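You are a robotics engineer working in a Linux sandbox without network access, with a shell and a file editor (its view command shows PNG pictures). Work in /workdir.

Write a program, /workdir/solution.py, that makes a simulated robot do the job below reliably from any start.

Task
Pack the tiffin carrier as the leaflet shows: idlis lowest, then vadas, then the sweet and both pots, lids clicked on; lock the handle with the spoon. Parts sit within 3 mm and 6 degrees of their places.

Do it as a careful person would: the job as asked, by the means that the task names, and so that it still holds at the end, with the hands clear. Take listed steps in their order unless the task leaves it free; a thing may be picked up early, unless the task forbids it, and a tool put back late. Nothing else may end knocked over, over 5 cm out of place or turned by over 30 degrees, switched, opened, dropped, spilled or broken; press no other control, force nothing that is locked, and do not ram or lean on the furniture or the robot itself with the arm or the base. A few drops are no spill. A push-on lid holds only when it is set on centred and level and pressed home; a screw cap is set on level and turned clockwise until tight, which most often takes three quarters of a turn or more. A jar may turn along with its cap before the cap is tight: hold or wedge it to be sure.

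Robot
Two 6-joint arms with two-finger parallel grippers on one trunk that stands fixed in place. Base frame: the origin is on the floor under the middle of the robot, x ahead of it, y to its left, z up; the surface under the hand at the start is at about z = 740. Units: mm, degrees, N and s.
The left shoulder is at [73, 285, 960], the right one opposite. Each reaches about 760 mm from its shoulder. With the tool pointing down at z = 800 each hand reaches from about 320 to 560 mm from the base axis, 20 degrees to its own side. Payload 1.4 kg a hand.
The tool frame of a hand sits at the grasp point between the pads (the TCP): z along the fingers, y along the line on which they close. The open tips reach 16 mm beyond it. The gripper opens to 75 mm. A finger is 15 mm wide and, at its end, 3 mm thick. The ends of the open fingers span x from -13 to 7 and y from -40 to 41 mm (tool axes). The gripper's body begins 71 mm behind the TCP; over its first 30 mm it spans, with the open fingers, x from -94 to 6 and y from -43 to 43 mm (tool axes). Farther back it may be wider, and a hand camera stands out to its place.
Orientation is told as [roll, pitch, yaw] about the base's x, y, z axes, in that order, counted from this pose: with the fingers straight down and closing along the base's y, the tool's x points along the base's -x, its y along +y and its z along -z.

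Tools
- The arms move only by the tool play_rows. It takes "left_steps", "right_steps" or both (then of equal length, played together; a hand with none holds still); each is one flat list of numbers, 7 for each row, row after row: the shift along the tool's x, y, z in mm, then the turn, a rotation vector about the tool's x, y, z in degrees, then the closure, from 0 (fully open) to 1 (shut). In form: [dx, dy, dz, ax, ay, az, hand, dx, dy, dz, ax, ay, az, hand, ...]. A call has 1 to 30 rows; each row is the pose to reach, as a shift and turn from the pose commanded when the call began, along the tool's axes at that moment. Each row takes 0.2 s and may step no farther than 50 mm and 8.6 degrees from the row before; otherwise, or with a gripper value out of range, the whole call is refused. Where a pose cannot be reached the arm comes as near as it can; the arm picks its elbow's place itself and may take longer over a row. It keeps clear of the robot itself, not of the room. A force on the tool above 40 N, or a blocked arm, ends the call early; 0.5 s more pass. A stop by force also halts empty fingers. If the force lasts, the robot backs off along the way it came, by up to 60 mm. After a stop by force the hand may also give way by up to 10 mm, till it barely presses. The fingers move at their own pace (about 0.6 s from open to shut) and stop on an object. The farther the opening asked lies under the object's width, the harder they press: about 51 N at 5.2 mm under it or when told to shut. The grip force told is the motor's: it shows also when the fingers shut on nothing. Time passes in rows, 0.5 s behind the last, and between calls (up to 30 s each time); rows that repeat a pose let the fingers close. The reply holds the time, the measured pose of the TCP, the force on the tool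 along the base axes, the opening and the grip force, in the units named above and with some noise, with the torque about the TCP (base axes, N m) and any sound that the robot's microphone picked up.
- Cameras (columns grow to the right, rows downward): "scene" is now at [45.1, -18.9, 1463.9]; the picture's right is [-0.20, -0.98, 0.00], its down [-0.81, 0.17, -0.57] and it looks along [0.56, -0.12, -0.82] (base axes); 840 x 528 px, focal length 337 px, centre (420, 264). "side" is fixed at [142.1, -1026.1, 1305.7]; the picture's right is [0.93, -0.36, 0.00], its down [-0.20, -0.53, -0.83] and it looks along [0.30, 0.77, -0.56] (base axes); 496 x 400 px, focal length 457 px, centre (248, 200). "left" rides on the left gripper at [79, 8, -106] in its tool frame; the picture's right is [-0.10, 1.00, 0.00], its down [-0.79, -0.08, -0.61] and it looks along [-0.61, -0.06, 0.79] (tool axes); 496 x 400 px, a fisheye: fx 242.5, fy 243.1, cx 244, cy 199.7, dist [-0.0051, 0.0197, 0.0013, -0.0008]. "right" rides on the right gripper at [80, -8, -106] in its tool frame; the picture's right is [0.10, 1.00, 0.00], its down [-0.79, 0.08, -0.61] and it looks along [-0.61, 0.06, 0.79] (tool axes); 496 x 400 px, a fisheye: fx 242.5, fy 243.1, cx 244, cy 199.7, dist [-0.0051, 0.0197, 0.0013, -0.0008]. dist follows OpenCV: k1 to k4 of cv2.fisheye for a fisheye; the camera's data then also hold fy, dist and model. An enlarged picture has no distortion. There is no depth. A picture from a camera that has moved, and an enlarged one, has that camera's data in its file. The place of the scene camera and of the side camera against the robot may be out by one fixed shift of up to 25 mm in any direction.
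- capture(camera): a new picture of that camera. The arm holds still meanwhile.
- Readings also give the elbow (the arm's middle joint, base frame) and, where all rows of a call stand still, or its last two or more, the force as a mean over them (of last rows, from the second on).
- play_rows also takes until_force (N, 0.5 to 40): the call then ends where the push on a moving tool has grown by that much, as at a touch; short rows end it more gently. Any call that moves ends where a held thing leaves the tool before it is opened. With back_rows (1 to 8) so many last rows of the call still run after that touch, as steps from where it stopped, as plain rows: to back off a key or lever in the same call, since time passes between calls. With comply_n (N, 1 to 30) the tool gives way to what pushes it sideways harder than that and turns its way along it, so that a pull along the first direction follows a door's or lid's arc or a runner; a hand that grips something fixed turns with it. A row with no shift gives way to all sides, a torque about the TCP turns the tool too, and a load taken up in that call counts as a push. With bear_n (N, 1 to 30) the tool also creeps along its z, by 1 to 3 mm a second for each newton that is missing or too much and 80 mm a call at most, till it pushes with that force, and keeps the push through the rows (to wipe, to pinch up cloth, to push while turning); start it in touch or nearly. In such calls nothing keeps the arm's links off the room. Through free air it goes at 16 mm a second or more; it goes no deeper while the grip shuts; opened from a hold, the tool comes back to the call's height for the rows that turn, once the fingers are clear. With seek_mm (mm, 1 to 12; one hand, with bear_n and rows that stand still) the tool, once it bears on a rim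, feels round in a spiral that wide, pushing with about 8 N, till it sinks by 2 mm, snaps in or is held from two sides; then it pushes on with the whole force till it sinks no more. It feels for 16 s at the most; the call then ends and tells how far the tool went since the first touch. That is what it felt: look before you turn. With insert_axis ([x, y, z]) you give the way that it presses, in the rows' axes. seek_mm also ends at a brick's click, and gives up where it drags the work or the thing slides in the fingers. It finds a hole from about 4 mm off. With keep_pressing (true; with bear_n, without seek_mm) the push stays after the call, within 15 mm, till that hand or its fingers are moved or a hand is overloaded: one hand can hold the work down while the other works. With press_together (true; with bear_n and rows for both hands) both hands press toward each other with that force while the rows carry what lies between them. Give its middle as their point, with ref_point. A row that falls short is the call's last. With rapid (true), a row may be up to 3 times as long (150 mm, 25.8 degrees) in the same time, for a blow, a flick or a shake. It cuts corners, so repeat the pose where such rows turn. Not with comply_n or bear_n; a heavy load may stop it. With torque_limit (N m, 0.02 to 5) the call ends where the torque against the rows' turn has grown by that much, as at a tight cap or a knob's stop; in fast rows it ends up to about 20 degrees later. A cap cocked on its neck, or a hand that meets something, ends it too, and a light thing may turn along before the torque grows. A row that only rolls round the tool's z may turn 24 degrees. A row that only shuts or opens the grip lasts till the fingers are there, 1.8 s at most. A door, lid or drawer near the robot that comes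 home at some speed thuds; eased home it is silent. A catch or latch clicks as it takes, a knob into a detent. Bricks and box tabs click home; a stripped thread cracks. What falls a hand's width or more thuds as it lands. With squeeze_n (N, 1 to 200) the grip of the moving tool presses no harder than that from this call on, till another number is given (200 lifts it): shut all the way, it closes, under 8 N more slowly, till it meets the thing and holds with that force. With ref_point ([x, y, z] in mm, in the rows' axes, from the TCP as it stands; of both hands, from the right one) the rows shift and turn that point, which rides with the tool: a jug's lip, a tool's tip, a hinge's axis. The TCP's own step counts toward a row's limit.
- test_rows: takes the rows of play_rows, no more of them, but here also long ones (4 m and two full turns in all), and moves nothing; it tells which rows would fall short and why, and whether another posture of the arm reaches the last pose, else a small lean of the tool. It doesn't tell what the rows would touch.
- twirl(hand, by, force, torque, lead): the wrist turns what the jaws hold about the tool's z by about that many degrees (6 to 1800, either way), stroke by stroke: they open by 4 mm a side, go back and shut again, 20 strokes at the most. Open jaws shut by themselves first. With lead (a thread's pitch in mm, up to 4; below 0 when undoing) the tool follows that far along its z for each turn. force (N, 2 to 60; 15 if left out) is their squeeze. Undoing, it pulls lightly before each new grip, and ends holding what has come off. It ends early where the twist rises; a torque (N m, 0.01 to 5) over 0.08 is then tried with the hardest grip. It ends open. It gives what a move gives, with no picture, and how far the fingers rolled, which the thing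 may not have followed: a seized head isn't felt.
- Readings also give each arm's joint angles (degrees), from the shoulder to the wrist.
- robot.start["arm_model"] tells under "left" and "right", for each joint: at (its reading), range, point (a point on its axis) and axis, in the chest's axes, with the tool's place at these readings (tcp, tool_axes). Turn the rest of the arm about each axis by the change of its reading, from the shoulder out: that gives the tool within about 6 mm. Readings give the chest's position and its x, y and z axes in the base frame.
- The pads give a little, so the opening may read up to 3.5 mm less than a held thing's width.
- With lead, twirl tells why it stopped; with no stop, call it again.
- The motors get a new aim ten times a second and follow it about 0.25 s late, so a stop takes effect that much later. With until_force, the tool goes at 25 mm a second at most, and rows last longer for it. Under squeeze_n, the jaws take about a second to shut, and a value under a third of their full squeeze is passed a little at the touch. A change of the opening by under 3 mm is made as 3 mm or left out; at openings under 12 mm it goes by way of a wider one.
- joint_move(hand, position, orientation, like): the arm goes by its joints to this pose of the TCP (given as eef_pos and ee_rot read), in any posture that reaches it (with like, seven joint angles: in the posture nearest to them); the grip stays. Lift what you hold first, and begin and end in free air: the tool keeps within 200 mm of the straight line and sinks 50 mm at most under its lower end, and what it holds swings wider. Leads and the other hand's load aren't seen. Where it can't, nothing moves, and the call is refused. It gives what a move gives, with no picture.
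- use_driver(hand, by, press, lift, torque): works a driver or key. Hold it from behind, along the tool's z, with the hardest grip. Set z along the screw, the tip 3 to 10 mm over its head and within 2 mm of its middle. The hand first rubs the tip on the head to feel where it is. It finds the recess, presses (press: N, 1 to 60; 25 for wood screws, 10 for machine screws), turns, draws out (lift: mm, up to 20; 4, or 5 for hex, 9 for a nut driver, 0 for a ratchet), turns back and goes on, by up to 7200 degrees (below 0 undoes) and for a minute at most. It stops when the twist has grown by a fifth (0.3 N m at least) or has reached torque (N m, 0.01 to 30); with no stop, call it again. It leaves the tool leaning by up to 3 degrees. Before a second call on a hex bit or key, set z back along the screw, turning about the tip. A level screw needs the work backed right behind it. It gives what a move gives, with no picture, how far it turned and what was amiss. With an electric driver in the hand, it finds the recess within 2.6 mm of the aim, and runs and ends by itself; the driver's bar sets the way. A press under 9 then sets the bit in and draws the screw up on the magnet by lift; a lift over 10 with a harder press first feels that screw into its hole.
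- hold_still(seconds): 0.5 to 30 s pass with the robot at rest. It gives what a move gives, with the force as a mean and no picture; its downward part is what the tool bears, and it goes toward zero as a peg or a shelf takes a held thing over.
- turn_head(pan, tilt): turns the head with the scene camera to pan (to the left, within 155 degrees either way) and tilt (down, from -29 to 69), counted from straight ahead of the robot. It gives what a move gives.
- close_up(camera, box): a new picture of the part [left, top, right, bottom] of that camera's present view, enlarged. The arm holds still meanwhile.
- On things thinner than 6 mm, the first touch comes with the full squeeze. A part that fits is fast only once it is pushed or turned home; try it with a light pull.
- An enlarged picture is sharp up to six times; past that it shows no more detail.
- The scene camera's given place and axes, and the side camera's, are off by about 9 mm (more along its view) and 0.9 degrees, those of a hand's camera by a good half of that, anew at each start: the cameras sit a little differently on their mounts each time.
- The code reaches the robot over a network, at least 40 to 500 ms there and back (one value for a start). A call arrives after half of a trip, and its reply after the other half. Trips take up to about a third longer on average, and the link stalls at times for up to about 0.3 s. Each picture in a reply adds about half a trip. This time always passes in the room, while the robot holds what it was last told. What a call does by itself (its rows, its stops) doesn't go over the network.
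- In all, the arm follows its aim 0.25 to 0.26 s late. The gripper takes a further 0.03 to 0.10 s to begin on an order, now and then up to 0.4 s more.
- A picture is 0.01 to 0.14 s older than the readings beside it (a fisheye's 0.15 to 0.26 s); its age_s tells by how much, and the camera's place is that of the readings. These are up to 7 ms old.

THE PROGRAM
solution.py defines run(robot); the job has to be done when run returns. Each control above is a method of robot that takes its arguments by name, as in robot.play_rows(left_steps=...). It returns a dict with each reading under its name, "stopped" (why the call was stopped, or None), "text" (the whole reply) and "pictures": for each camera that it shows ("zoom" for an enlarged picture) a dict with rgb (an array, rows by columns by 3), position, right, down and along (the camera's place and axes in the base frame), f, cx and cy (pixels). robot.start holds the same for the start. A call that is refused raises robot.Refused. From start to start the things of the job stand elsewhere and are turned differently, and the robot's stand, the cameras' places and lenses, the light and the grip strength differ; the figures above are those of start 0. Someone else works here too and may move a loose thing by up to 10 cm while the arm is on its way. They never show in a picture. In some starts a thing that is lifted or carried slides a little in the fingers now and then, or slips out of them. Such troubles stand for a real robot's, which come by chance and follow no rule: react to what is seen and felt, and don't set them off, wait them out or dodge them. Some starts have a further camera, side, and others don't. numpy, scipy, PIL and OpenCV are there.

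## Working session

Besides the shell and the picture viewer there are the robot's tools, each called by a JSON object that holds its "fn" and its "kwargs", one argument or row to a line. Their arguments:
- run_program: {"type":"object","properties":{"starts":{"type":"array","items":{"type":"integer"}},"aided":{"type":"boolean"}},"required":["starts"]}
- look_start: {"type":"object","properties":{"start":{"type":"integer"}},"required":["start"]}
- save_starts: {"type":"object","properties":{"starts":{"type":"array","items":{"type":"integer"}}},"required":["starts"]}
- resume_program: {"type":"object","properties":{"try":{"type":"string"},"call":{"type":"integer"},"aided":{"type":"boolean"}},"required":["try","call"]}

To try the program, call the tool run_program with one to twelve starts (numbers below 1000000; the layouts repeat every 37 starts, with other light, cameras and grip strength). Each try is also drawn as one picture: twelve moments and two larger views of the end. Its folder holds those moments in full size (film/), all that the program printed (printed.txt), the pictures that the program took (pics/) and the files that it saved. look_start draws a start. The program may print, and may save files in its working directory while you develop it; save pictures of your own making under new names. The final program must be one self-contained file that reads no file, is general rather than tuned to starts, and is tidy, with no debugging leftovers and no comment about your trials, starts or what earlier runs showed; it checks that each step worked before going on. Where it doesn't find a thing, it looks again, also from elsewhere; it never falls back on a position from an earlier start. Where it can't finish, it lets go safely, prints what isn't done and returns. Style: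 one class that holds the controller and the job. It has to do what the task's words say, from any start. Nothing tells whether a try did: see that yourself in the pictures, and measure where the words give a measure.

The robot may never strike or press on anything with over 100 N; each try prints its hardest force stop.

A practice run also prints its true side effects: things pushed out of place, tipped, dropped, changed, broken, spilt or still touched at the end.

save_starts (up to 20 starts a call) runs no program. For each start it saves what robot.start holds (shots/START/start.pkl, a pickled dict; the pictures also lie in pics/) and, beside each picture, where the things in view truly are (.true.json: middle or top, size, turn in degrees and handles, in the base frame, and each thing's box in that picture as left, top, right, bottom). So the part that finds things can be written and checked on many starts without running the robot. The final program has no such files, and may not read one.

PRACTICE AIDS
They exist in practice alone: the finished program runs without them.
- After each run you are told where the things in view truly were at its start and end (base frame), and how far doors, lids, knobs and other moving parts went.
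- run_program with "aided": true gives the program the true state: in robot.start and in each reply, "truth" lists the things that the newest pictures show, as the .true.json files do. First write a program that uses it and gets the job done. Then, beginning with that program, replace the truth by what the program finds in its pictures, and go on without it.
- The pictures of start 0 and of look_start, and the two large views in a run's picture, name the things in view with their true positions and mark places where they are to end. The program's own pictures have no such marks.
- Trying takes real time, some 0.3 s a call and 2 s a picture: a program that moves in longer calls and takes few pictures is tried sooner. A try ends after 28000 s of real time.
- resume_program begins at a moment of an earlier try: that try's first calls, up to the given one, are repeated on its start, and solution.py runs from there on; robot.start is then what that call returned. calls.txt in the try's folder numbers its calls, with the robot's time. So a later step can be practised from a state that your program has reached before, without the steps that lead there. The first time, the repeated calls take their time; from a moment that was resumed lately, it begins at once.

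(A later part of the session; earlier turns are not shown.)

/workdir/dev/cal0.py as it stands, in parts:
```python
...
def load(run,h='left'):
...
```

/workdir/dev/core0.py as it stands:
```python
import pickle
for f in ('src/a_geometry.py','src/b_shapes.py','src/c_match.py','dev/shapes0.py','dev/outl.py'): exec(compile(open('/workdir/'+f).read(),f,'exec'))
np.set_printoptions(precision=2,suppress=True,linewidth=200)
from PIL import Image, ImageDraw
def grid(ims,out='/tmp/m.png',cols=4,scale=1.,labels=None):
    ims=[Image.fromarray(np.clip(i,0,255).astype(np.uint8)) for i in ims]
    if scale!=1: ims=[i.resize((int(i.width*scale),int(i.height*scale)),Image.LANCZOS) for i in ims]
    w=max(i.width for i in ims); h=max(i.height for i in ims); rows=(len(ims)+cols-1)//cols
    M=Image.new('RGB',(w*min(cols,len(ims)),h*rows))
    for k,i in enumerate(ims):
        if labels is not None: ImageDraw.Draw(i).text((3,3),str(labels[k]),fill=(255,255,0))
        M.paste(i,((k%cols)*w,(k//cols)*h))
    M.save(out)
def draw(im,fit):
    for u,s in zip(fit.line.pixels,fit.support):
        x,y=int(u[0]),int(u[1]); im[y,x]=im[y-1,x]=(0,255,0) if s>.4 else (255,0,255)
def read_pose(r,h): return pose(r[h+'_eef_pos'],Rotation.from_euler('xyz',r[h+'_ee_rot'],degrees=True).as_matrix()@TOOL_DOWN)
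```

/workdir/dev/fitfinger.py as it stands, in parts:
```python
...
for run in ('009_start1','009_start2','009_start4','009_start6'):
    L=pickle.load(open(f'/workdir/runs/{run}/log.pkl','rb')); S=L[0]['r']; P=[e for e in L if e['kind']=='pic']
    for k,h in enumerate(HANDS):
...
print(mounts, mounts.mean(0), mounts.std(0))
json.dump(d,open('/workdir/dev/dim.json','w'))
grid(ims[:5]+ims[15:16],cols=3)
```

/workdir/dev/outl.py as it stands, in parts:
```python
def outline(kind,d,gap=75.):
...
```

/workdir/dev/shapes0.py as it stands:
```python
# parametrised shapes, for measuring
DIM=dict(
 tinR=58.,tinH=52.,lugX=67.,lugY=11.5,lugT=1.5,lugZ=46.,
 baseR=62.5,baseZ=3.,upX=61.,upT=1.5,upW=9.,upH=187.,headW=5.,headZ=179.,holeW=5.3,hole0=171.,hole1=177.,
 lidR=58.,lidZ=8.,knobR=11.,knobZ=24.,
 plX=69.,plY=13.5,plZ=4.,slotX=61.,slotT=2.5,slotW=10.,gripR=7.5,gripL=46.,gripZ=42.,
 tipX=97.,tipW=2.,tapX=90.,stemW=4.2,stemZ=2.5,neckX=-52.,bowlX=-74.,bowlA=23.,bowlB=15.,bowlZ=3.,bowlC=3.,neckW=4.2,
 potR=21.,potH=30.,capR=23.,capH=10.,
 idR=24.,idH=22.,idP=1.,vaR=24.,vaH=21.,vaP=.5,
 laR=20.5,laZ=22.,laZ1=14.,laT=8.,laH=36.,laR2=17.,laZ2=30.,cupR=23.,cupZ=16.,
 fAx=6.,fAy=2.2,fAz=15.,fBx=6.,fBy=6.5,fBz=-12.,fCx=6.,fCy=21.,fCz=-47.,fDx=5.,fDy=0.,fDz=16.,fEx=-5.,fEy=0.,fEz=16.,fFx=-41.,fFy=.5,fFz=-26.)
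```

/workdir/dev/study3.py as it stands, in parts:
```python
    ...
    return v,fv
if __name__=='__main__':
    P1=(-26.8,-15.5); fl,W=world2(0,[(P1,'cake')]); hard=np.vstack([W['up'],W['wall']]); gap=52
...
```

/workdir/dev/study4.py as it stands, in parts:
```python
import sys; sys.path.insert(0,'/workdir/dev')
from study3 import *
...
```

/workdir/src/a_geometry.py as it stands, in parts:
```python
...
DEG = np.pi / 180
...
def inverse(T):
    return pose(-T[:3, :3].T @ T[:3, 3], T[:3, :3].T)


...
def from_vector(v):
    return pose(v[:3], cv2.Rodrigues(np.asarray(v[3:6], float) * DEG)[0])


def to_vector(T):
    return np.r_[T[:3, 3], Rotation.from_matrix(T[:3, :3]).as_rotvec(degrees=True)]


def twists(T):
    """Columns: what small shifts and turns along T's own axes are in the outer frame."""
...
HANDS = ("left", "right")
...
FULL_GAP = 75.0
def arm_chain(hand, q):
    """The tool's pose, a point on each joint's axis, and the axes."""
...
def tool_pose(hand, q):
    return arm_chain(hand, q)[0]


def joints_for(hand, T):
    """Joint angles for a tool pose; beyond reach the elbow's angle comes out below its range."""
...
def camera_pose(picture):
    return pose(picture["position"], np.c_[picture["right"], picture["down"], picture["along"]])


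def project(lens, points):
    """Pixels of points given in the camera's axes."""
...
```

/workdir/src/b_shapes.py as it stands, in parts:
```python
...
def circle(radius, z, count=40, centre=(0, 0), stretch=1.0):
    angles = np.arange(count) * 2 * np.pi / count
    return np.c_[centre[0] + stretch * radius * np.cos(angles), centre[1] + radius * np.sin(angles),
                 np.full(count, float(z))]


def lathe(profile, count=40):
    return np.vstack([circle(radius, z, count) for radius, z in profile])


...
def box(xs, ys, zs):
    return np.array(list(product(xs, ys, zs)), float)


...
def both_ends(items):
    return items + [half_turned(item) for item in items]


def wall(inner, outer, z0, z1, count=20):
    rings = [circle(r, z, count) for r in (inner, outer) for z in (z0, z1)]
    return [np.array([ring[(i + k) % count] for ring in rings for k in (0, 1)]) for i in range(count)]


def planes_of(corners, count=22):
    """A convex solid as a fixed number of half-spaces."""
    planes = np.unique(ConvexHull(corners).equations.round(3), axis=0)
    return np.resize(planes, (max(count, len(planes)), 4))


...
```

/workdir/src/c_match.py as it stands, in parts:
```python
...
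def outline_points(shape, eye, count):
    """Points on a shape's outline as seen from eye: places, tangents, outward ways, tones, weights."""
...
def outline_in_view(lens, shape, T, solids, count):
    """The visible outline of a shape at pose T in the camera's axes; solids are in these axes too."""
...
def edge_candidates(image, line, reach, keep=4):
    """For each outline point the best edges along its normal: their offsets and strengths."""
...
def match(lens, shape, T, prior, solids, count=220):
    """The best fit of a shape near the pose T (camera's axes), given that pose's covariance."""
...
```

View /tmp/m.png

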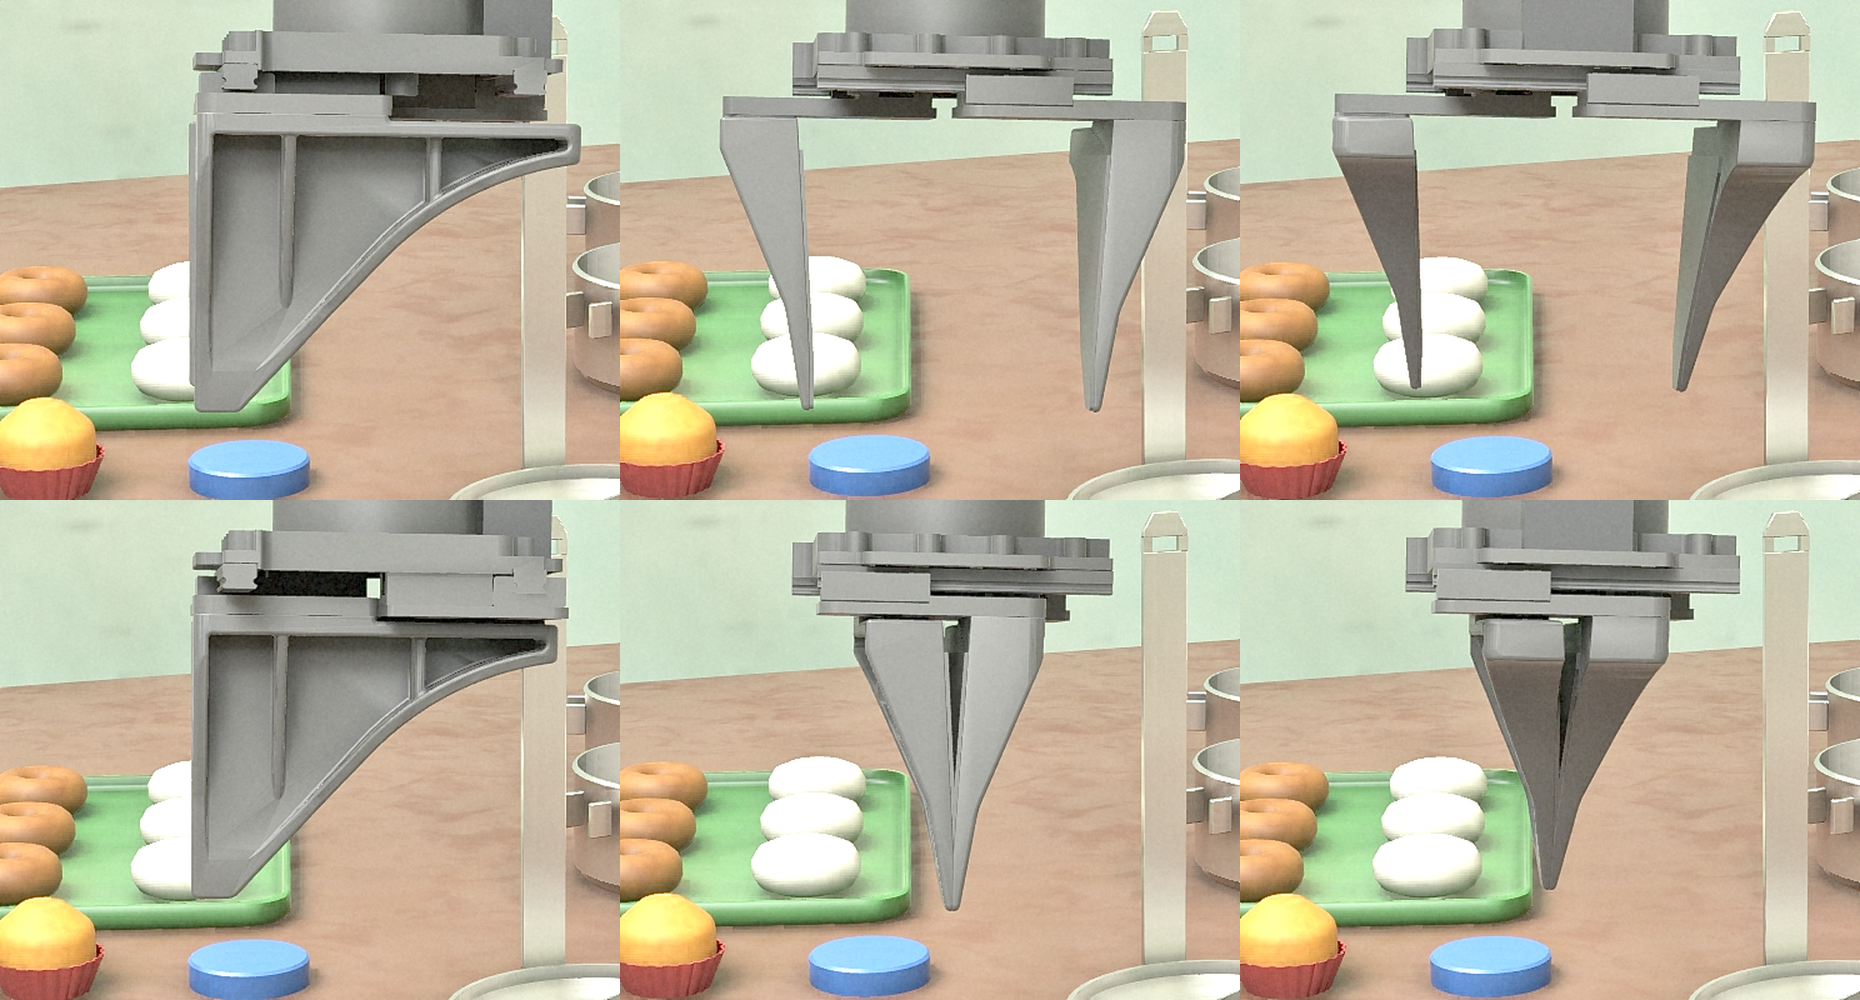

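```bash
cd /workdir; python3 -c "
import pickle
L=pickle.load(open('runs/009_start1/log.pkl','rb'))
for t in L[0]['r']['truth']: print(t)
P=[e for e in L if e['kind']=='pic']
print({k:v for k,v in P[17]['pic'].items() if k!='rgb'})
print(P[17]['r']['text'][:1500])
"; cat shots/1/pics/*scene.true.json 2>/dev/null | head -30; ls shots/1 shots/1/pics
```

```text
{'name': 'tiffin frame', 'centre': [556.0, -135.0, 833.0], 'size': [125.0, 125.0, 187.0], 'yaw': -173.0, 'tilt': 0, 'foot_top_z': [740.0, 927.0]}
{'name': 'tiffin tin', 'centre': [645.0, 53.0, 766.0], 'size': [134.0, 116.0, 52.0], 'yaw': -177.0, 'tilt': 0, 'foot_top_z': [740.0, 792.0]}
{'name': 'tiffin tin', 'centre': [667.0, -326.0, 766.0], 'size': [134.0, 116.0, 52.0], 'yaw': -141.0, 'tilt': 0, 'foot_top_z': [740.0, 792.0]}
{'name': 'tiffin tin', 'centre': [635.0, 285.0, 766.0], 'size': [134.0, 116.0, 52.0], 'yaw': -23.0, 'tilt': 0, 'foot_top_z': [740.0, 792.0]}
{'name': 'idli', 'centre': [475.0, 275.0, 755.0], 'size': [48.0, 48.0, 22.0], 'yaw': -91.0, 'tilt': 0, 'foot_top_z': [744.0, 766.0]}
{'name': 'vada', 'centre': [397.0, 276.0, 754.0], 'size': [48.0, 48.0, 21.0], 'yaw': -91.0, 'tilt': 0, 'foot_top_z': [744.0, 765.0]}
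{'name': 'idli', 'centre': [474.0, 197.0, 755.0], 'size': [48.0, 48.0, 22.0], 'yaw': -91.0, 'tilt': 0, 'foot_top_z': [744.0, 766.0]}
{'name': 'vada', 'centre': [396.0, 198.0, 754.0], 'size': [48.0, 48.0, 21.0], 'yaw': -91.0, 'tilt': 0, 'foot_top_z': [744.0, 765.0]}
{'name': 'idli', 'centre': [472.0, 119.0, 755.0], 'size': [48.0, 48.0, 22.0], 'yaw': -91.0, 'tilt': 0, 'foot_top_z': [744.0, 766.0]}
{'name': 'vada', 'centre': [394.0, 120.0, 754.0], 'size': [48.0, 48.0, 21.0], 'yaw': -91.0, 'tilt': 0, 'foot_top_z': [744.0, 765.0]}
{'name': 'chutney pot', 'centre': [354.0, -136.0, 755.0], 'size': [42.0, 42.0, 30.0], 'yaw': 155.0, 'tilt': 0, 'foot_top_z': [740.0, 770.0]}
{'name': 'chutney pot', 'centre': [513.0, -445.0, 755.0], 'size': [42.0, 42.0, 30.0], 'yaw': -68.0, 'tilt': 0, 'foot_top_z': [740.0, 770.0]}
{'name': 'laddoo sweet', 'centre': [432.0, -196.0, 758.0], 'size': [47.0, 47.0, 36.0], 'yaw': 21.0, 'tilt': 0, 'foot_top_z': [740.0, 776.0]}
{'name': 'tiffin lid', 'centre': [751.0, -512.0, 752.0], 'size': [116.0, 116.0, 24.0], 'yaw': -8.0, 'tilt': 0, 'foot_top_z': [740.0, 764.0]}
{'name': 'carrying handle', 'centre': [507.0, -587.0, 765.0], 'size': [138.0, 27.0, 50.0], 'yaw': 36.0, 'tilt': 0, 'foot_top_z': [740.0, 789.0]}
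{'name': 'tiffin spoon', 'centre': [403.0, -490.0, 754.0], 'size': [194.0, 30.0, 6.0], 'yaw': -92.0, 'tilt': 0, 'foot_top_z': [751.0, 757.0]}
{'position': array([231.4, 314.3, 915.4]), 'right': array([ 0.0742,  0.9851, -0.1556]), 'down': array([0.4793, 0.1016, 0.8717]), 'along': array([ 0.8745, -0.1393, -0.4647]), 'f': 848.6, 'cx': 250.9, 'cy': 518.5, 'age_s': 0.223}
time: 35.8
left_eef_pos: [346.1, 295.9, 851.7]
left_ee_rot: [-12.2, -22.8, 5.7]
left_wrist_force: [0.9, 0.2, 1.1]
left_ft_torque: [0.01, 0.08, -0.02]
left_finger_gap: 74.4
left_finger_force: 0.1
left_joint angles: [-6.3, 0.4, 0.0, 136.2, 20.7, 77.6, -0.5]
left_elbow: [81.9, 302.0, 1224.1]
right_eef_pos: [81.8, -544.1, 1014.5]
right_ee_rot: [0.0, -15.3, -84.6]
right_wrist_force: [-0.2, 0.5, 0.8]
right_ft_torque: [0.01, 0.0, 0.02]
right_finger_gap: 74.9
right_finger_force: 0.1
right_joint angles: [-84.9, -9.9, 0.0, 105.0, 69.5, 89.9, -0.3]
right_elbow: [58.1, -275.1, 1220.0]
left joints allow a turn about the tool's z of: [120.0, -120.0]
chest position: [0.1, -0.2, 960.0]
chest axes: [[1.0, 0.0, 0.0], [0.0, 1.0, 0.0], [0.0, 0.0, 1.0]]
head pan, tilt: [-14.9, 54.9]
{"time_s": 0.0, "things": [{"name": "tiffin frame", "centre": [556.0, -135.0, 833.0], "size": [125.0, 125.0, 187.0], "yaw": -173.0, "tilt": 0, "foot_top_z": [740.0, 927.0], "box": [458, 172, 508, 267]}, {"name": "tiffin tin", "centre": [645.0, 53.0, 766.0], "size": [134.0, 116.0, 52.0], "yaw": -177.0, "tilt": 0, "foot_top_z": [740.0, 792.0], "box": [388, 186, 433, 231]}, {"name": "tiffin tin", "centre": [667.0, -326.0, 766.0], "size": [134.0, 116.0, 52.0], "yaw": -141.0, "tilt": 0, "foot_top_z": [740.0, 792.0], "box": [534, 187, 564, 231]}, {"name": "tiffin tin", "centre": [635.0, 285.0, 766.0], "size": [134.0, 116.0, 52.0], "yaw": -23.0, "tilt": 0,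 "foot_top_z": [740.0, 792.0], "box": [297, 186, 323, 228]}, {"name": "idli", "centre": [475.0, 275.0, 755.0], "size": [48.0, 48.0, 22.0], "yaw": -91.0, "tilt": 0, "foot_top_z": [744.0, 766.0], "box": [303, 256, 318, 271]}, {"name": "vada", "centre": [397.0, 276.0, 754.0], "size": [48.0, 48.0, 21.0], "yaw": -91.0, "tilt": 0, "foot_top_z": [744.0, 765.0], "box": [294, 281, 309, 300]}, {"name": "idli", "centre": [474.0, 197.0, 755.0], "size": [48.0, 48.0, 22.0], "yaw": -91.0, "tilt": 0, "foot_top_z": [744.0, 766.0], "box": [335, 255, 356, 273]}, {"name": "vada", "centre": [396.0, 198.0, 754.0], "size": [48.0, 48.0, 21.0], "yaw": -91.0, "tilt": 0, "foot_top_z": [744.0, 765.0], "box": [329, 283, 350, 303]}, {"name": "idli", "centre": [472.0, 119.0, 755.0], "size": [48.0, 48.0, 22.0], "yaw": -91.0, "tilt": 0, "foot_top_z": [744.0, 766.0], "box": [368, 257, 379, 275]}, {"name": "vada", "centre": [394.0, 120.0, 754.0], "size": [48.0, 48.0, 21.0], "yaw": -91.0, "tilt": 0, "foot_top_z": [744.0, 765.0], "box": [362, 285, 384, 305]}, {"name": "chutney pot", "centre": [354.0, -136.0, 755.0], "size": [42.0, 42.0, 30.0], "yaw": 155.0, "tilt": 0, "foot_top_z": [740.0, 770.0], "box": [477, 306, 499, 329]}, {"name": "chutney pot", "centre": [513.0, -445.0, 755.0], "size": [42.0, 42.0, 30.0], "yaw": -68.0, "tilt": 0, "foot_top_z": [740.0, 770.0], "box": [607, 257, 627, 273]}, {"name": "laddoo sweet", "centre": [432.0, -196.0, 758.0], "size": [47.0, 47.0, 36.0], "yaw": 21.0, "tilt": 0, "foot_top_z": [740.0, 776.0], "box": [502, 278, 523, 297]}, {"name": "tiffin lid", "centre": [751.0, -512.0, 752.0], "size": [116.0, 116.0, 24.0], "yaw": -8.0, "tilt": 0, "foot_top_z": [740.0, 764.0], "box": [610, 183, 638, 211]}, {"name": "carrying handle", "centre": [507.0, -587.0, 765.0], "size": [138.0,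 27.0, 50.0], "yaw": 36.0, "tilt": 0, "foot_top_z": [740.0, 789.0], "box": [644, 247, 704, 296]}, {"name": "tiffin spoon", "centre": [403.0, -490.0, 754.0], "size": [194.0, 30.0, 6.0], "yaw": -92.0, "tilt": 0, "foot_top_z": [751.0, 757.0], "box": [603, 301, 694, 315]}]}shots/1:
pics
start.pkl

shots/1/pics:
000_left.json
000_left.png
000_left.true.json
000_right.json
000_right.png
000_right.true.json
000_scene.json
000_scene.png
000_scene.true.json
000_side.json
000_side.png
000_side.true.json
```

```bash
cd /workdir; cat > src/d_world.py <<'EOF'


# ---------------------------------------------------------------- what is known, and how well

class Body:
    """Something with a pose that is known against its parent (None: the robot's base)."""
    size = 6

    def __init__(self, local, parent=None, kind=None, shape=None):
        self.local, self.parent, self.kind, self.shape = local, parent, kind, shape
        self.slots = None

    @property
    def pose(self):
        return self.local if self.parent is None else self.parent.pose @ self.local

    @property
    def position(self):
        return self.pose[:3, 3]

    def motions(self):
        return twists(self.pose)

    def correct(self, change):
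        self.local = self.local @ from_vector(change)


class Arm(Body):
    """A tool whose joints are off their readings by a lasting and a passing error each."""
    size = 12

    def __init__(self, hand):
        super().__init__(np.eye(4), kind=hand)
        self.errors, self.read, self.gap = np.zeros(12), np.zeros(6), FULL_GAP

    def true_joints(self, read):
        return read + self.errors[:6] + self.errors[6:]

    def motions(self):
        _, points, axes = arm_chain(self.kind, self.true_joints(self.read))
        return np.tile(np.c_[np.cross(points, axes) * DEG, axes].T, 2)

    def correct(self, change=0.0):
        self.errors += change
        self.local = tool_pose(self.kind, self.true_joints(self.read))


class Estimate:
    """One Kalman filter over the arms' errors, the cameras' mounts and the poses of all things."""

    def __init__(self):
        self.bodies, self.covariance = [], np.zeros((0, 0))

    def add(self, body, sigmas):
        body.slots = slice(len(self.covariance), len(self.covariance) + body.size)
        self.covariance = np.pad(self.covariance, (0, body.size))
        self.bodies.append(body)
        self.loosen(body, sigmas)
        return body

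    def loosen(self, body, sigmas):
        self.covariance[body.slots, body.slots] += np.diag(np.square(sigmas, dtype=float))

    def jacobian(self, body, against):
        """How the state moves a body against another one, in the first body's axes."""
        J = np.zeros((6, len(self.covariance)))
        for link, sign in ((body, 1), (against, -1)):
            while link is not None:
                J[:, link.slots] += sign * link.motions()
                link = link.parent
        return twists(inverse(body.pose)) @ J

    def spread(self, body, against):
        J = self.jacobian(body, against)
        return J @ self.covariance @ J.T + 1e-6 * np.eye(6)

    def update(self, body, against, change, information):
        """Takes in that the body's pose against the other is best changed so, by this much evidence."""
        link, spread = self.covariance @ self.jacobian(body, against).T, self.spread(body, against)
        step = link @ np.linalg.solve(spread, change)
        self.covariance -= link @ np.linalg.solve(np.eye(6) + information @ spread, information) @ link.T
        self.covariance = (self.covariance + self.covariance.T) / 2
        for each in self.bodies:
            each.correct(step[each.slots])

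    def constrain(self, body, against, local, sigmas):
        """Takes in that the body has about this pose against the other."""
        information, spread = np.diag(1 / np.square(sigmas, dtype=float)), self.spread(body, against)
        miss = to_vector(inverse(body.pose) @ (local if against is None else against.pose @ local))
        self.update(body, against, np.linalg.solve(np.eye(6) + spread @ information, spread @ information @ miss),
                    information)

    def transform(self, slots, rows):
        self.covariance[slots] = rows @ self.covariance
        self.covariance[:, slots] = self.covariance @ rows.T

    def attach(self, body, parent):
        """From now on the body moves with this parent."""
        self.transform(body.slots, self.jacobian(body, parent))
        body.local, body.parent = body.pose if parent is None else inverse(parent.pose) @ body.pose, parent

    def move_arm(self, arm, read):
        """New joint readings: the farther the joints went, the more their passing errors change."""
        keep = np.exp(-np.abs(read - arm.read).sum() / PLAY_RANGE - np.abs(read - arm.read) / PLAY_STROKE)
        keep = np.r_[np.ones(6), keep]
        self.transform(arm.slots, np.eye(len(self.covariance))[arm.slots] * keep[:, None])
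        self.loosen(arm, np.r_[np.zeros(6), JOINT_PLAY] * np.sqrt(1 - keep ** 2))
        arm.read, arm.errors = read, arm.errors * keep
        arm.correct()
EOF
cat > dev/solids0.py <<'EOF'
JOINT_PLAY=np.array([.12,.15,.15,.2,.2,.2]); PLAY_RANGE=150.; PLAY_STROKE=30.
def thick(z): return np.interp(z,[-66,-61,-46.6,-11.6,16],[24,23,22.3,7.6,2.8])
def back(z): return np.interp(z,[-66,-50,-47,-40,-26,16],[-95,-95,-74,-57,-41,-5.4])
_Z=[16,-11.6,-26,-40,-50,-68]
FING=[np.vstack([box((back(z),6.5),(0,thick(z)),(z,)) for z in _Z[i:i+2]]) for i in range(len(_Z)-1)]
BODY=[box((-94,6),(-43,43),(-68,-84)),np.vstack([circle(29,z,12,(-44,0)) for z in(-83,-205)])]
def pl(L): return np.array([planes_of(c) for c in L])
def move_planes(T,S):
    n=S[...,:3]@T[:3,:3].T; return np.concatenate([n,(S[...,3]-n@T[:3,3])[...,None]],-1)
_F=pl(FING); _B=pl(BODY)
def gripper_solids(gap):
    a=move_planes(pose((0,gap/2,0)),_F); return np.concatenate([a,a*[1,-1,1,1],_B])
SOL=dict(tin=pl(wall(56.5,57,0,50)),frame=pl(both_ends([box((60,62),(-8.5,8.5),(0,184))])),lid=pl([lathe([(10,0),(10,23)],12)]),
 handle=pl([lathe([(7,-46),(7,46)],12)[:,[2,1,0]]+[0,0,42]]),spoon=np.zeros((0,22,4)),pot=pl([lathe([(20,0),(20,28)],16)]),cap=pl([lathe([(22,0),(22,9)],16)]),
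 idli=pl([lathe([(20,3),(20,17)],16)]),vada=pl([lathe([(20,3),(20,17)],16)]),laddoo=pl([lathe([(19,3),(19,27)],16)]))
KIND={'tiffin frame':'frame','tiffin tin':'tin','idli':'idli','vada':'vada','chutney pot':'pot','laddoo sweet':'laddoo','tiffin lid':'lid','carrying handle':'handle','tiffin spoon':'spoon'}
EOF
sed -i "s#'dev/shapes0.py','dev/outl.py'#'src/d_world.py','dev/shapes0.py','dev/outl.py','dev/solids0.py'#" dev/core0.py
sed -i '1s/.*/import os; os.environ["OPENBLAS_NUM_THREADS"]="1"\nimport pickle, json/' dev/core0.py
cat > dev/replay.py <<'EOF'
import sys; sys.path.insert(0,'/workdir/dev')
from core0 import *
d=json.load(open('/workdir/dev/dim.json'))
def replay(run,d,show=False):
    L=pickle.load(open(f'/workdir/runs/{run}/log.pkl','rb')); S=L[0]['r']; P=[e for e in L if e['kind']=='pic']
    E=Estimate(); arms={};cams={};X0={}
    for h in HANDS:
        arms[h]=E.add(Arm(h),np.r_[1,1,1,2,2,2,JOINT_PLAY]); X0[h]=inverse(read_pose(S,h))@camera_pose(S['pictures'][h])
        cams[h]=E.add(Body(X0[h].copy(),arms[h]),[5,5,5,.4,.4,.4])
    cams['scene']=E.add(Body(camera_pose(P[12]['pic'])),[14,14,14,.7,.7,.7])
    things=[]
    for t in S['truth']:
        k=KIND[t['name']]
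        things.append(E.add(Body(pose(np.r_[t['centre'][:2],t['foot_top_z'][0]],yaw=t['yaw']),None,k,outline(k,d)),[.3,.3,.3 if k in('spoon','idli','vada') else .1,.1,.1,.3]))
    # blue lids from the scene picture
    c=P[12]['pic']; im=c['rgb'].astype(int); m=(im[...,2]-im[...,0]>50)&(im[...,2]-im[...,1]>20); lab,n=ndimage.label(m); C=camera_pose(c)
    for i in np.argsort(-np.bincount(lab.ravel())[1:])[:2]:
        v,u=np.array(ndimage.center_of_mass(lab==i+1))+.5; r=C[:3,:3]@[(u-c['cx'])/c['f'],(v-c['cy'])/c['f'],1]; p=C[:3,3]+r*(746-C[2,3])/r[2]
        things.append(E.add(Body(pose([p[0],p[1],740]),None,'cap',outline('cap',d)),[25,25,.1,.1,.1,.1]))
    views=[];ims=[]
    for i,e in enumerate(P):
        h=e['h']; c=e['pic']; cam=cams[h]; im=c['rgb'].copy() if show else None
        if h in HANDS:
            a=arms[h]; E.move_arm(a,joints_for(h,camera_pose(c)@inverse(X0[h]))); a.gap=e['r'][h+'_finger_gap']
        if i<12:
            a.shape=outline('finger',d,a.gap)
            f=match(c,a.shape,inverse(cam.local),E.spread(a,cam),np.zeros((0,22,4)))
            if f and f.score>.5 and i%6<5: E.update(a,cam,f.change,f.information)
            views.append(dict(h=h,pic=c,finger=True,gap=a.gap,run=run,i=i)); continue
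        def solids():
            Ci=inverse(cam.pose)
            return np.concatenate([move_planes(Ci@t.pose,SOL[t.kind]) for t in things]+([move_planes(inverse(cam.local),gripper_solids(a.gap))] if h in HANDS else []))
        sol=solids(); seen=[]
        order=sorted(range(len(things)),key=lambda j:(things[j].kind=='cap',things[j].kind in('idli','vada','frame'),np.linalg.norm(things[j].position-cam.position)))
        for j in order:
            t=things[j]; T=inverse(cam.pose)@t.pose
            if T[2,3]<30 or (h in HANDS and np.linalg.norm(T[:3,3])>480): continue
            u=project(c,T[:3,3])[0]
            if np.abs(u-np.array(c['rgb'].shape[1::-1])/2).max()>900: continue
            f=match(c,t.shape,T,E.spread(t,cam),sol)
            if f is None or f.line.share<.4: continue
            ok=f.score>.4 and f.surprise<40
            if ok: E.update(t,cam,f.change,f.information*.5); seen.append(j)
            if show: draw(im,f)
            if not ok and show: print(i,t.kind,round(f.score,2),round(f.surprise))
        views.append(dict(h=h,pic=c,finger=False,C=cam.pose,seen=seen,read=a.read.copy() if h in HANDS else None,gap=a.gap,sol=solids(),run=run,i=i,cmd=None))
        c.pop('image',None)
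        if show: ims.append(im)
    for h in HANDS: print(run,h,arms[h].errors[:6],to_vector(inverse(X0[h])@cams[h].local))
    print('scene',to_vector(inverse(camera_pose(P[12]['pic']))@cams['scene'].local))
    return dict(views=views,things=[(t.kind,t.pose) for t in things],truth=S['truth'],X0=X0,X={h:cams[h].local for h in HANDS},off={h:arms[h].errors[:6] for h in HANDS}),ims
if __name__=='__main__':
    for run in sys.argv[1:]:
        R,ims=replay(run,d,True); pickle.dump(R,open(f'/tmp/{run}.pkl','wb'))
        grid(ims[5::2][:20],cols=5,scale=.75,out=f'/tmp/{run}.png')
EOF
time python3 dev/replay.py 009_start1 | tail -40
```

```text
39 idli 0.35 0
39 idli 0.28 1
40 pot 0.12 2
40 handle 0.86 52
40 tin 0.54 63
40 lid 0.9 46
41 pot 0.04 0
42 pot 0.52 42
42 tin 0.68 41
43 pot 0.79 45
44 laddoo 0.37 12
44 pot 0.23 16
44 cap 0.23 2
45 pot 0.06 0
49 tin 0.09 0
50 pot 0.07 1
51 pot 0.3 3
52 handle 0.31 18
52 lid 0.83 78
53 handle 0.08 1
53 lid 0.16 1
54 pot 0.11 0
54 handle 0.12 1
55 pot 0.08 0
55 handle 0.1 3
58 pot 0.09 1
58 handle 0.14 0
58 tin 0.28 13
58 cap 0.1 1
59 pot 0.09 0
59 handle 0.11 1
60 pot 0.21 13
60 handle 0.11 3
60 lid 0.86 57
61 handle 0.07 1
62 pot 0.17 6
62 tin 0.38 8
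009_start1 left [-0.52 -2.31  2.36 -2.48  0.96  1.18] [ 2.13 -2.02  0.77  0.54  0.27  0.34]
009_start1 right [ 0.96  3.25 -3.58  4.32 -2.19 -1.18] [-5.91  0.25 -2.83  0.87  0.24  0.38]
scene [11.71  6.96 20.27 -0.52  0.33  0.2 ]
real	0m27.426s
user	0m24.391s
sys	0m1.950s
```

View /tmp/009_start1.png

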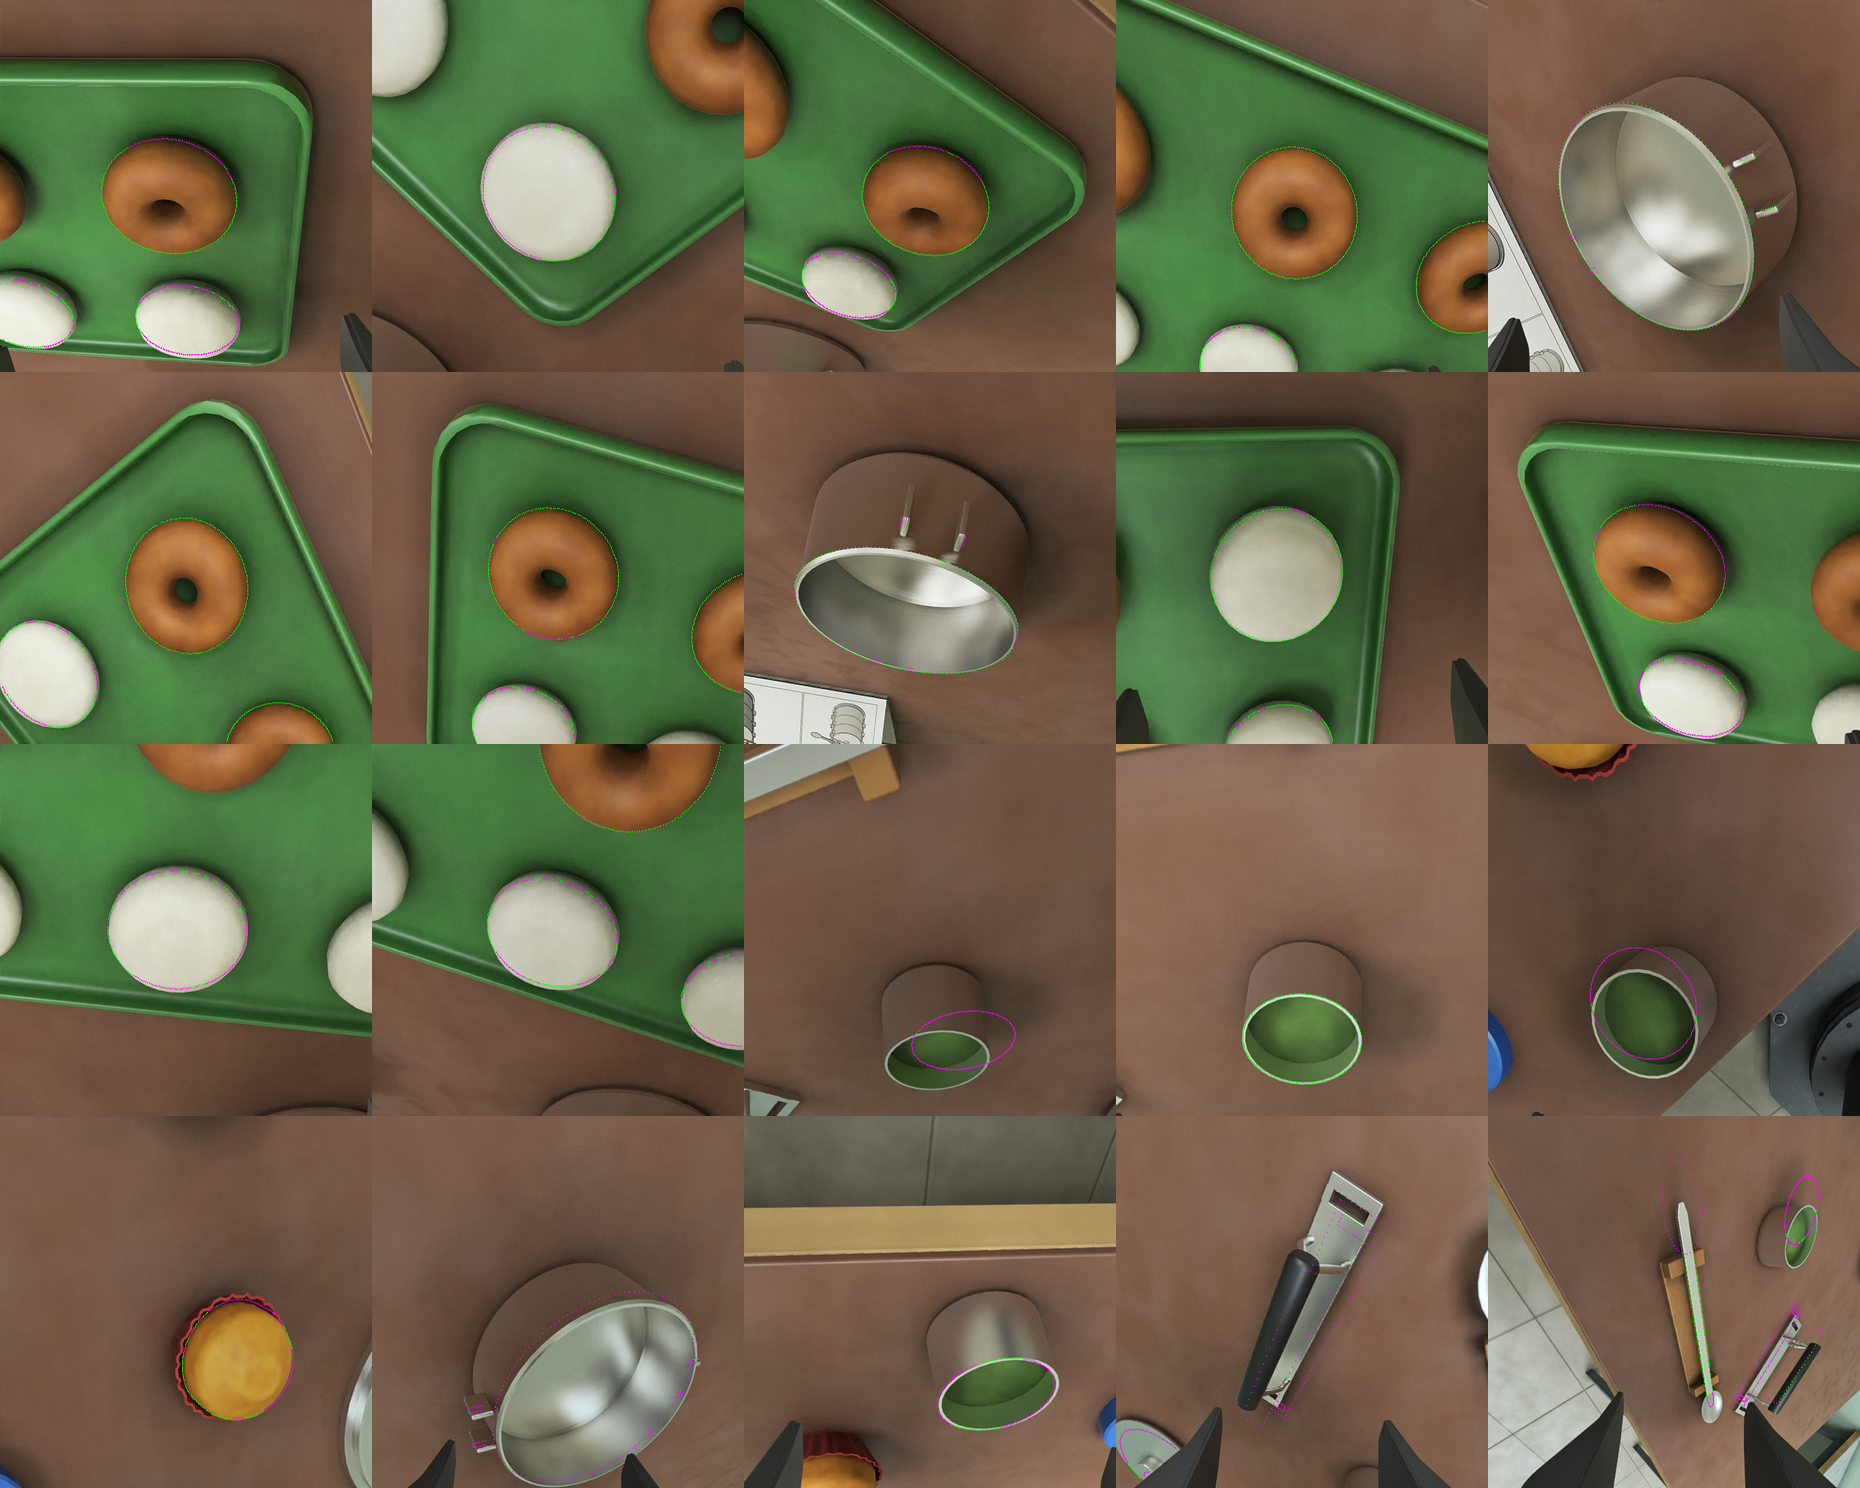

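```bash
cd /workdir; sed -i "s/yaw=t\['yaw'\])/yaw=t['yaw']+(180 if k=='spoon' else 0))/" dev/replay.py
sed -i "s/^JOINT_PLAY=.*/JOINT_PLAY=np.array([.3,.4,.4,.5,.5,.5]); PLAY_RANGE=150.; PLAY_STROKE=30./" dev/solids0.py
python3 - <<'EOF'
import json
d=json.load(open('/workdir/dev/dim.json')); d['idP']=.7; json.dump(d,open('/workdir/dev/dim.json','w'))
EOF
(python3 dev/replay.py 009_start1 009_start2 > /tmp/a.txt &  python3 dev/replay.py 009_start4 009_start6 > /tmp/b.txt; wait); cat /tmp/a.txt /tmp/b.txt | awk '/start|scene/{print "  fails:",n,s; print; n=0; s=""; next}{n++; if(n<14) s=s" | "$0}'
```

```text
  fails: 8  | 34 pot 0.39 10 | 44 pot 0.91 50 | 44 cap 0.7 54 | 45 pot 0.09 0 | 49 tin 0.09 0 | 50 pot 0.21 9 | 52 tin 0.37 7 | 62 pot 0.33 8
009_start1 left [-0.54 -2.42  2.41 -2.36  0.97  1.07] [ 2.17 -2.24  1.1   0.49  0.25  0.34]
  fails: 0 
009_start1 right [ 1.35  3.14 -3.26  4.35 -2.05 -1.06] [-5.64 -0.43 -3.12  0.51  0.13  0.41]
  fails: 0 
scene [14.36  9.42 20.75 -0.36  0.15  0.24]
  fails: 19  | 20 pot 0.37 2 | 24 pot 0.29 1 | 40 cap 0.12 0 | 41 cap 0.08 0 | 43 cap 0.28 9 | 46 cap 0.15 0 | 47 cap 0.05 0 | 52 cap 0.19 1 | 53 cap 0.11 0 | 56 pot 0.39 6 | 56 pot 0.28 6 | 56 cap 0.77 84 | 57 cap 0.22 1
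009_start2 left [-0.58 -2.3   2.34 -2.6  -0.15 -2.67] [ 1.74  1.89  4.85  0.56 -0.23 -0.41]
  fails: 0 
009_start2 right [-0.34 -1.94  2.05 -1.81  1.12 -2.19] [ 2.2   3.32 -4.88  0.04 -0.15 -0.01]
  fails: 0 
scene [-10.04   8.51   2.3   -0.     0.35  -0.16]
  fails: 10  | 18 tin 0.39 11 | 18 idli 0.39 3 | 40 cap 0.63 85 | 47 laddoo 0.18 1 | 48 pot 0.24 2 | 48 tin 0.53 67 | 48 cap 0.0 0 | 48 cap 0.04 1 | 53 lid 0.9 59 | 63 laddoo 0.33 0
009_start4 left [-0.54 -2.23  2.16 -2.    0.4  -3.41] [ 3.76 -0.13  1.69 -0.2   0.34 -0.15]
  fails: 0 
009_start4 right [-0.1  -1.94  1.71 -1.33 -0.29  0.4 ] [10.96  4.66  2.52 -0.42 -0.03 -0.32]
  fails: 0 
scene [ 4.61 12.03  1.71  0.4   0.25  0.47]
  fails: 32  | 12 tin 0.86 52 | 12 tin 0.82 55 | 23 vada 0.65 41 | 26 pot 0.39 1 | 26 vada 0.04 0 | 26 idli 0.1 0 | 26 vada 0.04 0 | 26 idli 0.09 4 | 27 idli 0.08 7 | 27 vada 0.01 0 | 27 idli 0.02 0 | 29 idli 0.37 5 | 29 idli 0.38 5
009_start6 left [-0.23 -1.42  0.07  0.44 -0.2   0.21] [-0.58  0.57 -8.83  0.05 -0.4  -0.29]
  fails: 0 
009_start6 right [ 0.48 -2.61  2.15 -2.   -1.46  0.28] [  4.82  -5.75 -14.99   0.57   0.4   -0.12]
  fails: 0 
scene [-12.48  14.72  -3.86   0.24  -0.15  -0.79]
```

```bash
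cd /workdir; cat > dev/batch.py <<'EOF'
import sys; sys.path.insert(0,'/workdir/dev')
from core0 import *
d=json.load(open('/workdir/dev/dim.json'))
runs=['009_start1','009_start2','009_start4','009_start6']; RS=[pickle.load(open(f'/tmp/{r}.pkl','rb')) for r in runs]
KEYS=dict(tin='tinR tinH lugX lugY lugT lugZ',frame='baseR baseZ upX upT upW upH headW headZ holeW hole0 hole1',lid='lidR lidZ knobR knobZ',handle='plX plY plZ slotX slotT slotW gripR gripL gripZ',
 spoon='tipX tipW tapX stemW stemZ neckW bowlX bowlA bowlB bowlZ bowlC',pot='potR potH',cap='capR capH',idli='idR idH idP',vada='vaR vaH vaP',laddoo='laR laZ laZ1 laT laH laR2 laZ2')
KEYS={k:v.split() for k,v in KEYS.items()}; keys=sum(KEYS.values(),[])+['pu','pv']; d.setdefault('pu',0); d.setdefault('pv',0); d0=dict(d); d0['pu']=d0['pv']=0
n=len(keys); groups=[]
for R in RS:
    R['T']=[T.copy() for k,T in R['things']]; R['ti']=n; n+=6*len(R['T']); R['T0']=[]
    for j,(k,T) in enumerate(R['things']):
        if k=='cap': R['T0'].append(T.copy())
        else: t=R['truth'][j]; R['T0'].append(pose(np.r_[t['centre'][:2],t['foot_top_z'][0]],yaw=t['yaw']+180*(k=='spoon')))
    V=[v for v in R['views'] if not v['finger']]; R['G']=[]
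    for vs in [V[:4]]+[V[i:i+2] for i in range(4,len(V),2)]:
        R['G'].append(dict(vs=vs,C=vs[-1]['C'].copy(),C0=vs[-1]['C'].copy(),i=n)); n+=6
for it in range(5):
    A=np.zeros((n,n)); b=np.zeros(n); stats={}
    sh={k:outline(k,d) for k in KEYS}; sh2={p:outline(k,{**d,p:d[p]+.02}) for k in KEYS for p in KEYS[k]}
    for R in RS:
        for G in R['G']:
            G['A']=np.zeros((6,6))
            for v in G['vs']:
                c=dict(v['pic']); c['cx']+=d['pu']; c['cy']+=d['pv']; image=cv2.GaussianBlur(c['rgb'].astype(np.float32),(0,0),.8)
                for j in v['seen']:
                    k=R['things'][j][0]; T=inverse(G['C'])@R['T'][j]
                    line=outline_in_view(c,sh[k],T,v['sol'],200)
                    if len(line.pixels)<12: continue
                    w=max(1.,line.scale*[.8,.5,.4,.3,.3][it])
                    off,st=edge_candidates(image,line,int(3*w+2)); odds=st*np.exp(-.5*(off/w)**2); s=odds/(odds.sum(1,keepdims=True)+.15)
                    wt=s.sum(1); r=(s*off).sum(1)/np.maximum(wt,1e-9); wt=wt/((.3+.12*line.scale)**2*max(1,len(wt)/16))
                    eye=inverse(T)[:3,3]; rows=outline_points(sh[k],eye,200); idx=np.linalg.norm(rows[None,:,:3]-line.points[:,None],axis=2).argmin(1)
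                    Jd=[]
                    for p in KEYS[k]:
                        r2=outline_points(sh2[p],eye,200); dd=(r2[idx,:3]-rows[idx,:3])/.02; dd[np.linalg.norm(dd,axis=1)>60]=0
                        Jd.append((line.jacobian[:,:3]*dd).sum(1))
                    J=np.c_[np.array(Jd).T,line.normals,line.jacobian,-line.jacobian@twists(inverse(T))]
                    ix=np.r_[[keys.index(p) for p in KEYS[k]+['pu','pv']],R['ti']+6*j+np.arange(6),G['i']+np.arange(6)]
                    H=(J.T*wt)@J; A[np.ix_(ix,ix)]+=H; b[ix]+=J.T@(wt*r); G['A']+=H[-6:,-6:]
                    stats.setdefault(k,[]).append((np.median(np.abs(r[wt>0]))/line.scale if (wt>0).any() else 0,s.sum(1).mean()))
            ix=G['i']+np.arange(6); W=1/np.array([3,3,3,.6,.6,.6])**2; A[ix,ix]+=W; b[ix]+=W*to_vector(inverse(G['C'])@G['C0'])
        for j,(k,_) in enumerate(R['things']):
            ix=R['ti']+6*j+np.arange(6); W=1/np.array([10,10,.03,.03,.03,.1] if k=='cap' else [.3,.3,.3 if k=='spoon' else .03,.03,.03,.3])**2
            A[ix,ix]+=W; b[ix]+=W*to_vector(inverse(R['T'][j])@R['T0'][j])
    for i,p in enumerate(keys): W=1/(.2 if p in('idP','vaP') else 2)**2; A[i,i]+=W; b[i]+=W*(d0[p]-d[p])
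    x=np.linalg.solve(A,b); sd=np.sqrt(np.diag(np.linalg.inv(A)))
    for i,p in enumerate(keys): d[p]+=x[i]
    for R in RS:
        for j in range(len(R['T'])): R['T'][j]=R['T'][j]@from_vector(x[R['ti']+6*j:][:6])
        for G in R['G']: G['C']=G['C']@from_vector(x[G['i']:][:6]); G['sd']=sd[G['i']:][:6]
    print(it,{k:(len(v),)+tuple(float(a) for a in np.median(v,0).round(2)) for k,v in stats.items()},flush=True)
print(' '.join(f'{p}={d[p]:.2f}({sd[i]:.2f})' for i,p in enumerate(keys)))
json.dump(d,open('/workdir/dev/dim2.json','w'))
pickle.dump([dict(X0=R['X0'],X=R['X'],off=R['off'],G=[dict(h=G['vs'][0]['h'],read=G['vs'][-1]['read'],C=G['C'],A=G['A'],sd=G['sd']) for G in R['G']]) for R in RS],open('/workdir/dev/poses.pkl','wb'))
EOF
time python3 dev/batch.py
```

```text
0 {'pot': (89, 0.83, 0.79), 'laddoo': (50, 0.58, 0.81), 'spoon': (50, 0.34, 0.84), 'tin': (145, 0.52, 0.8), 'handle': (53, 0.47, 0.83), 'lid': (26, 0.31, 0.83), 'vada': (197, 0.26, 0.85), 'idli': (212, 0.31, 0.85), 'frame': (39, 0.59, 0.77), 'cap': (68, 0.76, 0.8)}
1 {'pot': (89, 0.38, 0.83), 'laddoo': (50, 0.38, 0.83), 'spoon': (50, 0.21, 0.85), 'tin': (145, 0.43, 0.81), 'handle': (53, 0.24, 0.85), 'lid': (26, 0.2, 0.83), 'vada': (197, 0.19, 0.85), 'idli': (212, 0.26, 0.85), 'frame': (39, 0.46, 0.78), 'cap': (68, 0.43, 0.84)}
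2 {'pot': (89, 0.46, 0.82), 'laddoo': (50, 0.36, 0.84), 'spoon': (50, 0.2, 0.85), 'tin': (145, 0.44, 0.81), 'handle': (53, 0.23, 0.85), 'lid': (26, 0.21, 0.83), 'vada': (197, 0.19, 0.85), 'idli': (212, 0.27, 0.85), 'frame': (39, 0.44, 0.78), 'cap': (68, 0.31, 0.84)}
3 {'pot': (89, 0.45, 0.82), 'laddoo': (50, 0.34, 0.84), 'spoon': (50, 0.2, 0.85), 'tin': (145, 0.44, 0.81), 'handle': (53, 0.23, 0.85), 'lid': (26, 0.21, 0.83), 'vada': (197, 0.19, 0.85), 'idli': (212, 0.27, 0.85), 'frame': (39, 0.47, 0.78), 'cap': (68, 0.27, 0.84)}
4 {'pot': (89, 0.45, 0.82), 'laddoo': (50, 0.31, 0.84), 'spoon': (50, 0.2, 0.85), 'tin': (145, 0.44, 0.81), 'handle': (53, 0.23, 0.85), 'lid': (26, 0.21, 0.83), 'vada': (197, 0.18, 0.85), 'idli': (212, 0.27, 0.85), 'frame': (39, 0.45, 0.78), 'cap': (68, 0.25, 0.84)}
tinR=58.30(0.02) tinH=49.48(0.07) lugX=67.15(0.05) lugY=11.37(0.03) lugT=1.66(0.02) lugZ=42.13(0.08) baseR=62.59(0.04) baseZ=2.57(0.11) upX=60.85(0.05) upT=1.29(0.04) upW=8.60(0.06) upH=185.46(0.14) headW=4.52(0.23) headZ=179.15(0.32) holeW=5.12(0.12) hole0=169.96(0.14) hole1=176.43(0.15) lidR=58.20(0.05) lidZ=5.83(0.16) knobR=11.15(0.08) knobZ=22.04(0.17) plX=69.06(0.06) plY=13.75(0.03) plZ=4.13(0.11) slotX=61.00(0.04) slotT=2.51(0.03) slotW=9.41(0.07) gripR=7.13(0.03) gripL=45.64(0.09) gripZ=41.66(0.11) tipX=97.19(0.22) tipW=2.07(0.17) tapX=91.03(0.57) stemW=4.09(0.04) stemZ=5.31(0.20) neckW=4.14(0.04) bowlX=-74.67(0.21) bowlA=22.03(0.09) bowlB=15.01(0.06) bowlZ=5.83(0.22) bowlC=1.97(0.88) potR=21.71(0.01) potH=29.39(0.07) capR=23.90(0.02) capH=10.20(0.09) idR=24.15(0.01) idH=23.59(0.07) idP=0.89(0.01) vaR=23.80(0.01) vaH=20.92(0.08) vaP=0.48(0.01) laR=19.47(0.03) laZ=23.85(0.19) laZ1=11.77(0.09) laT=9.25(0.50) laH=34.03(0.35) laR2=18.55(0.13) laZ2=25.88(0.20) pu=-0.11(0.01) pv=-0.09(0.01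)
real	1m39.074s
user	1m37.560s
sys	0m1.184s
```

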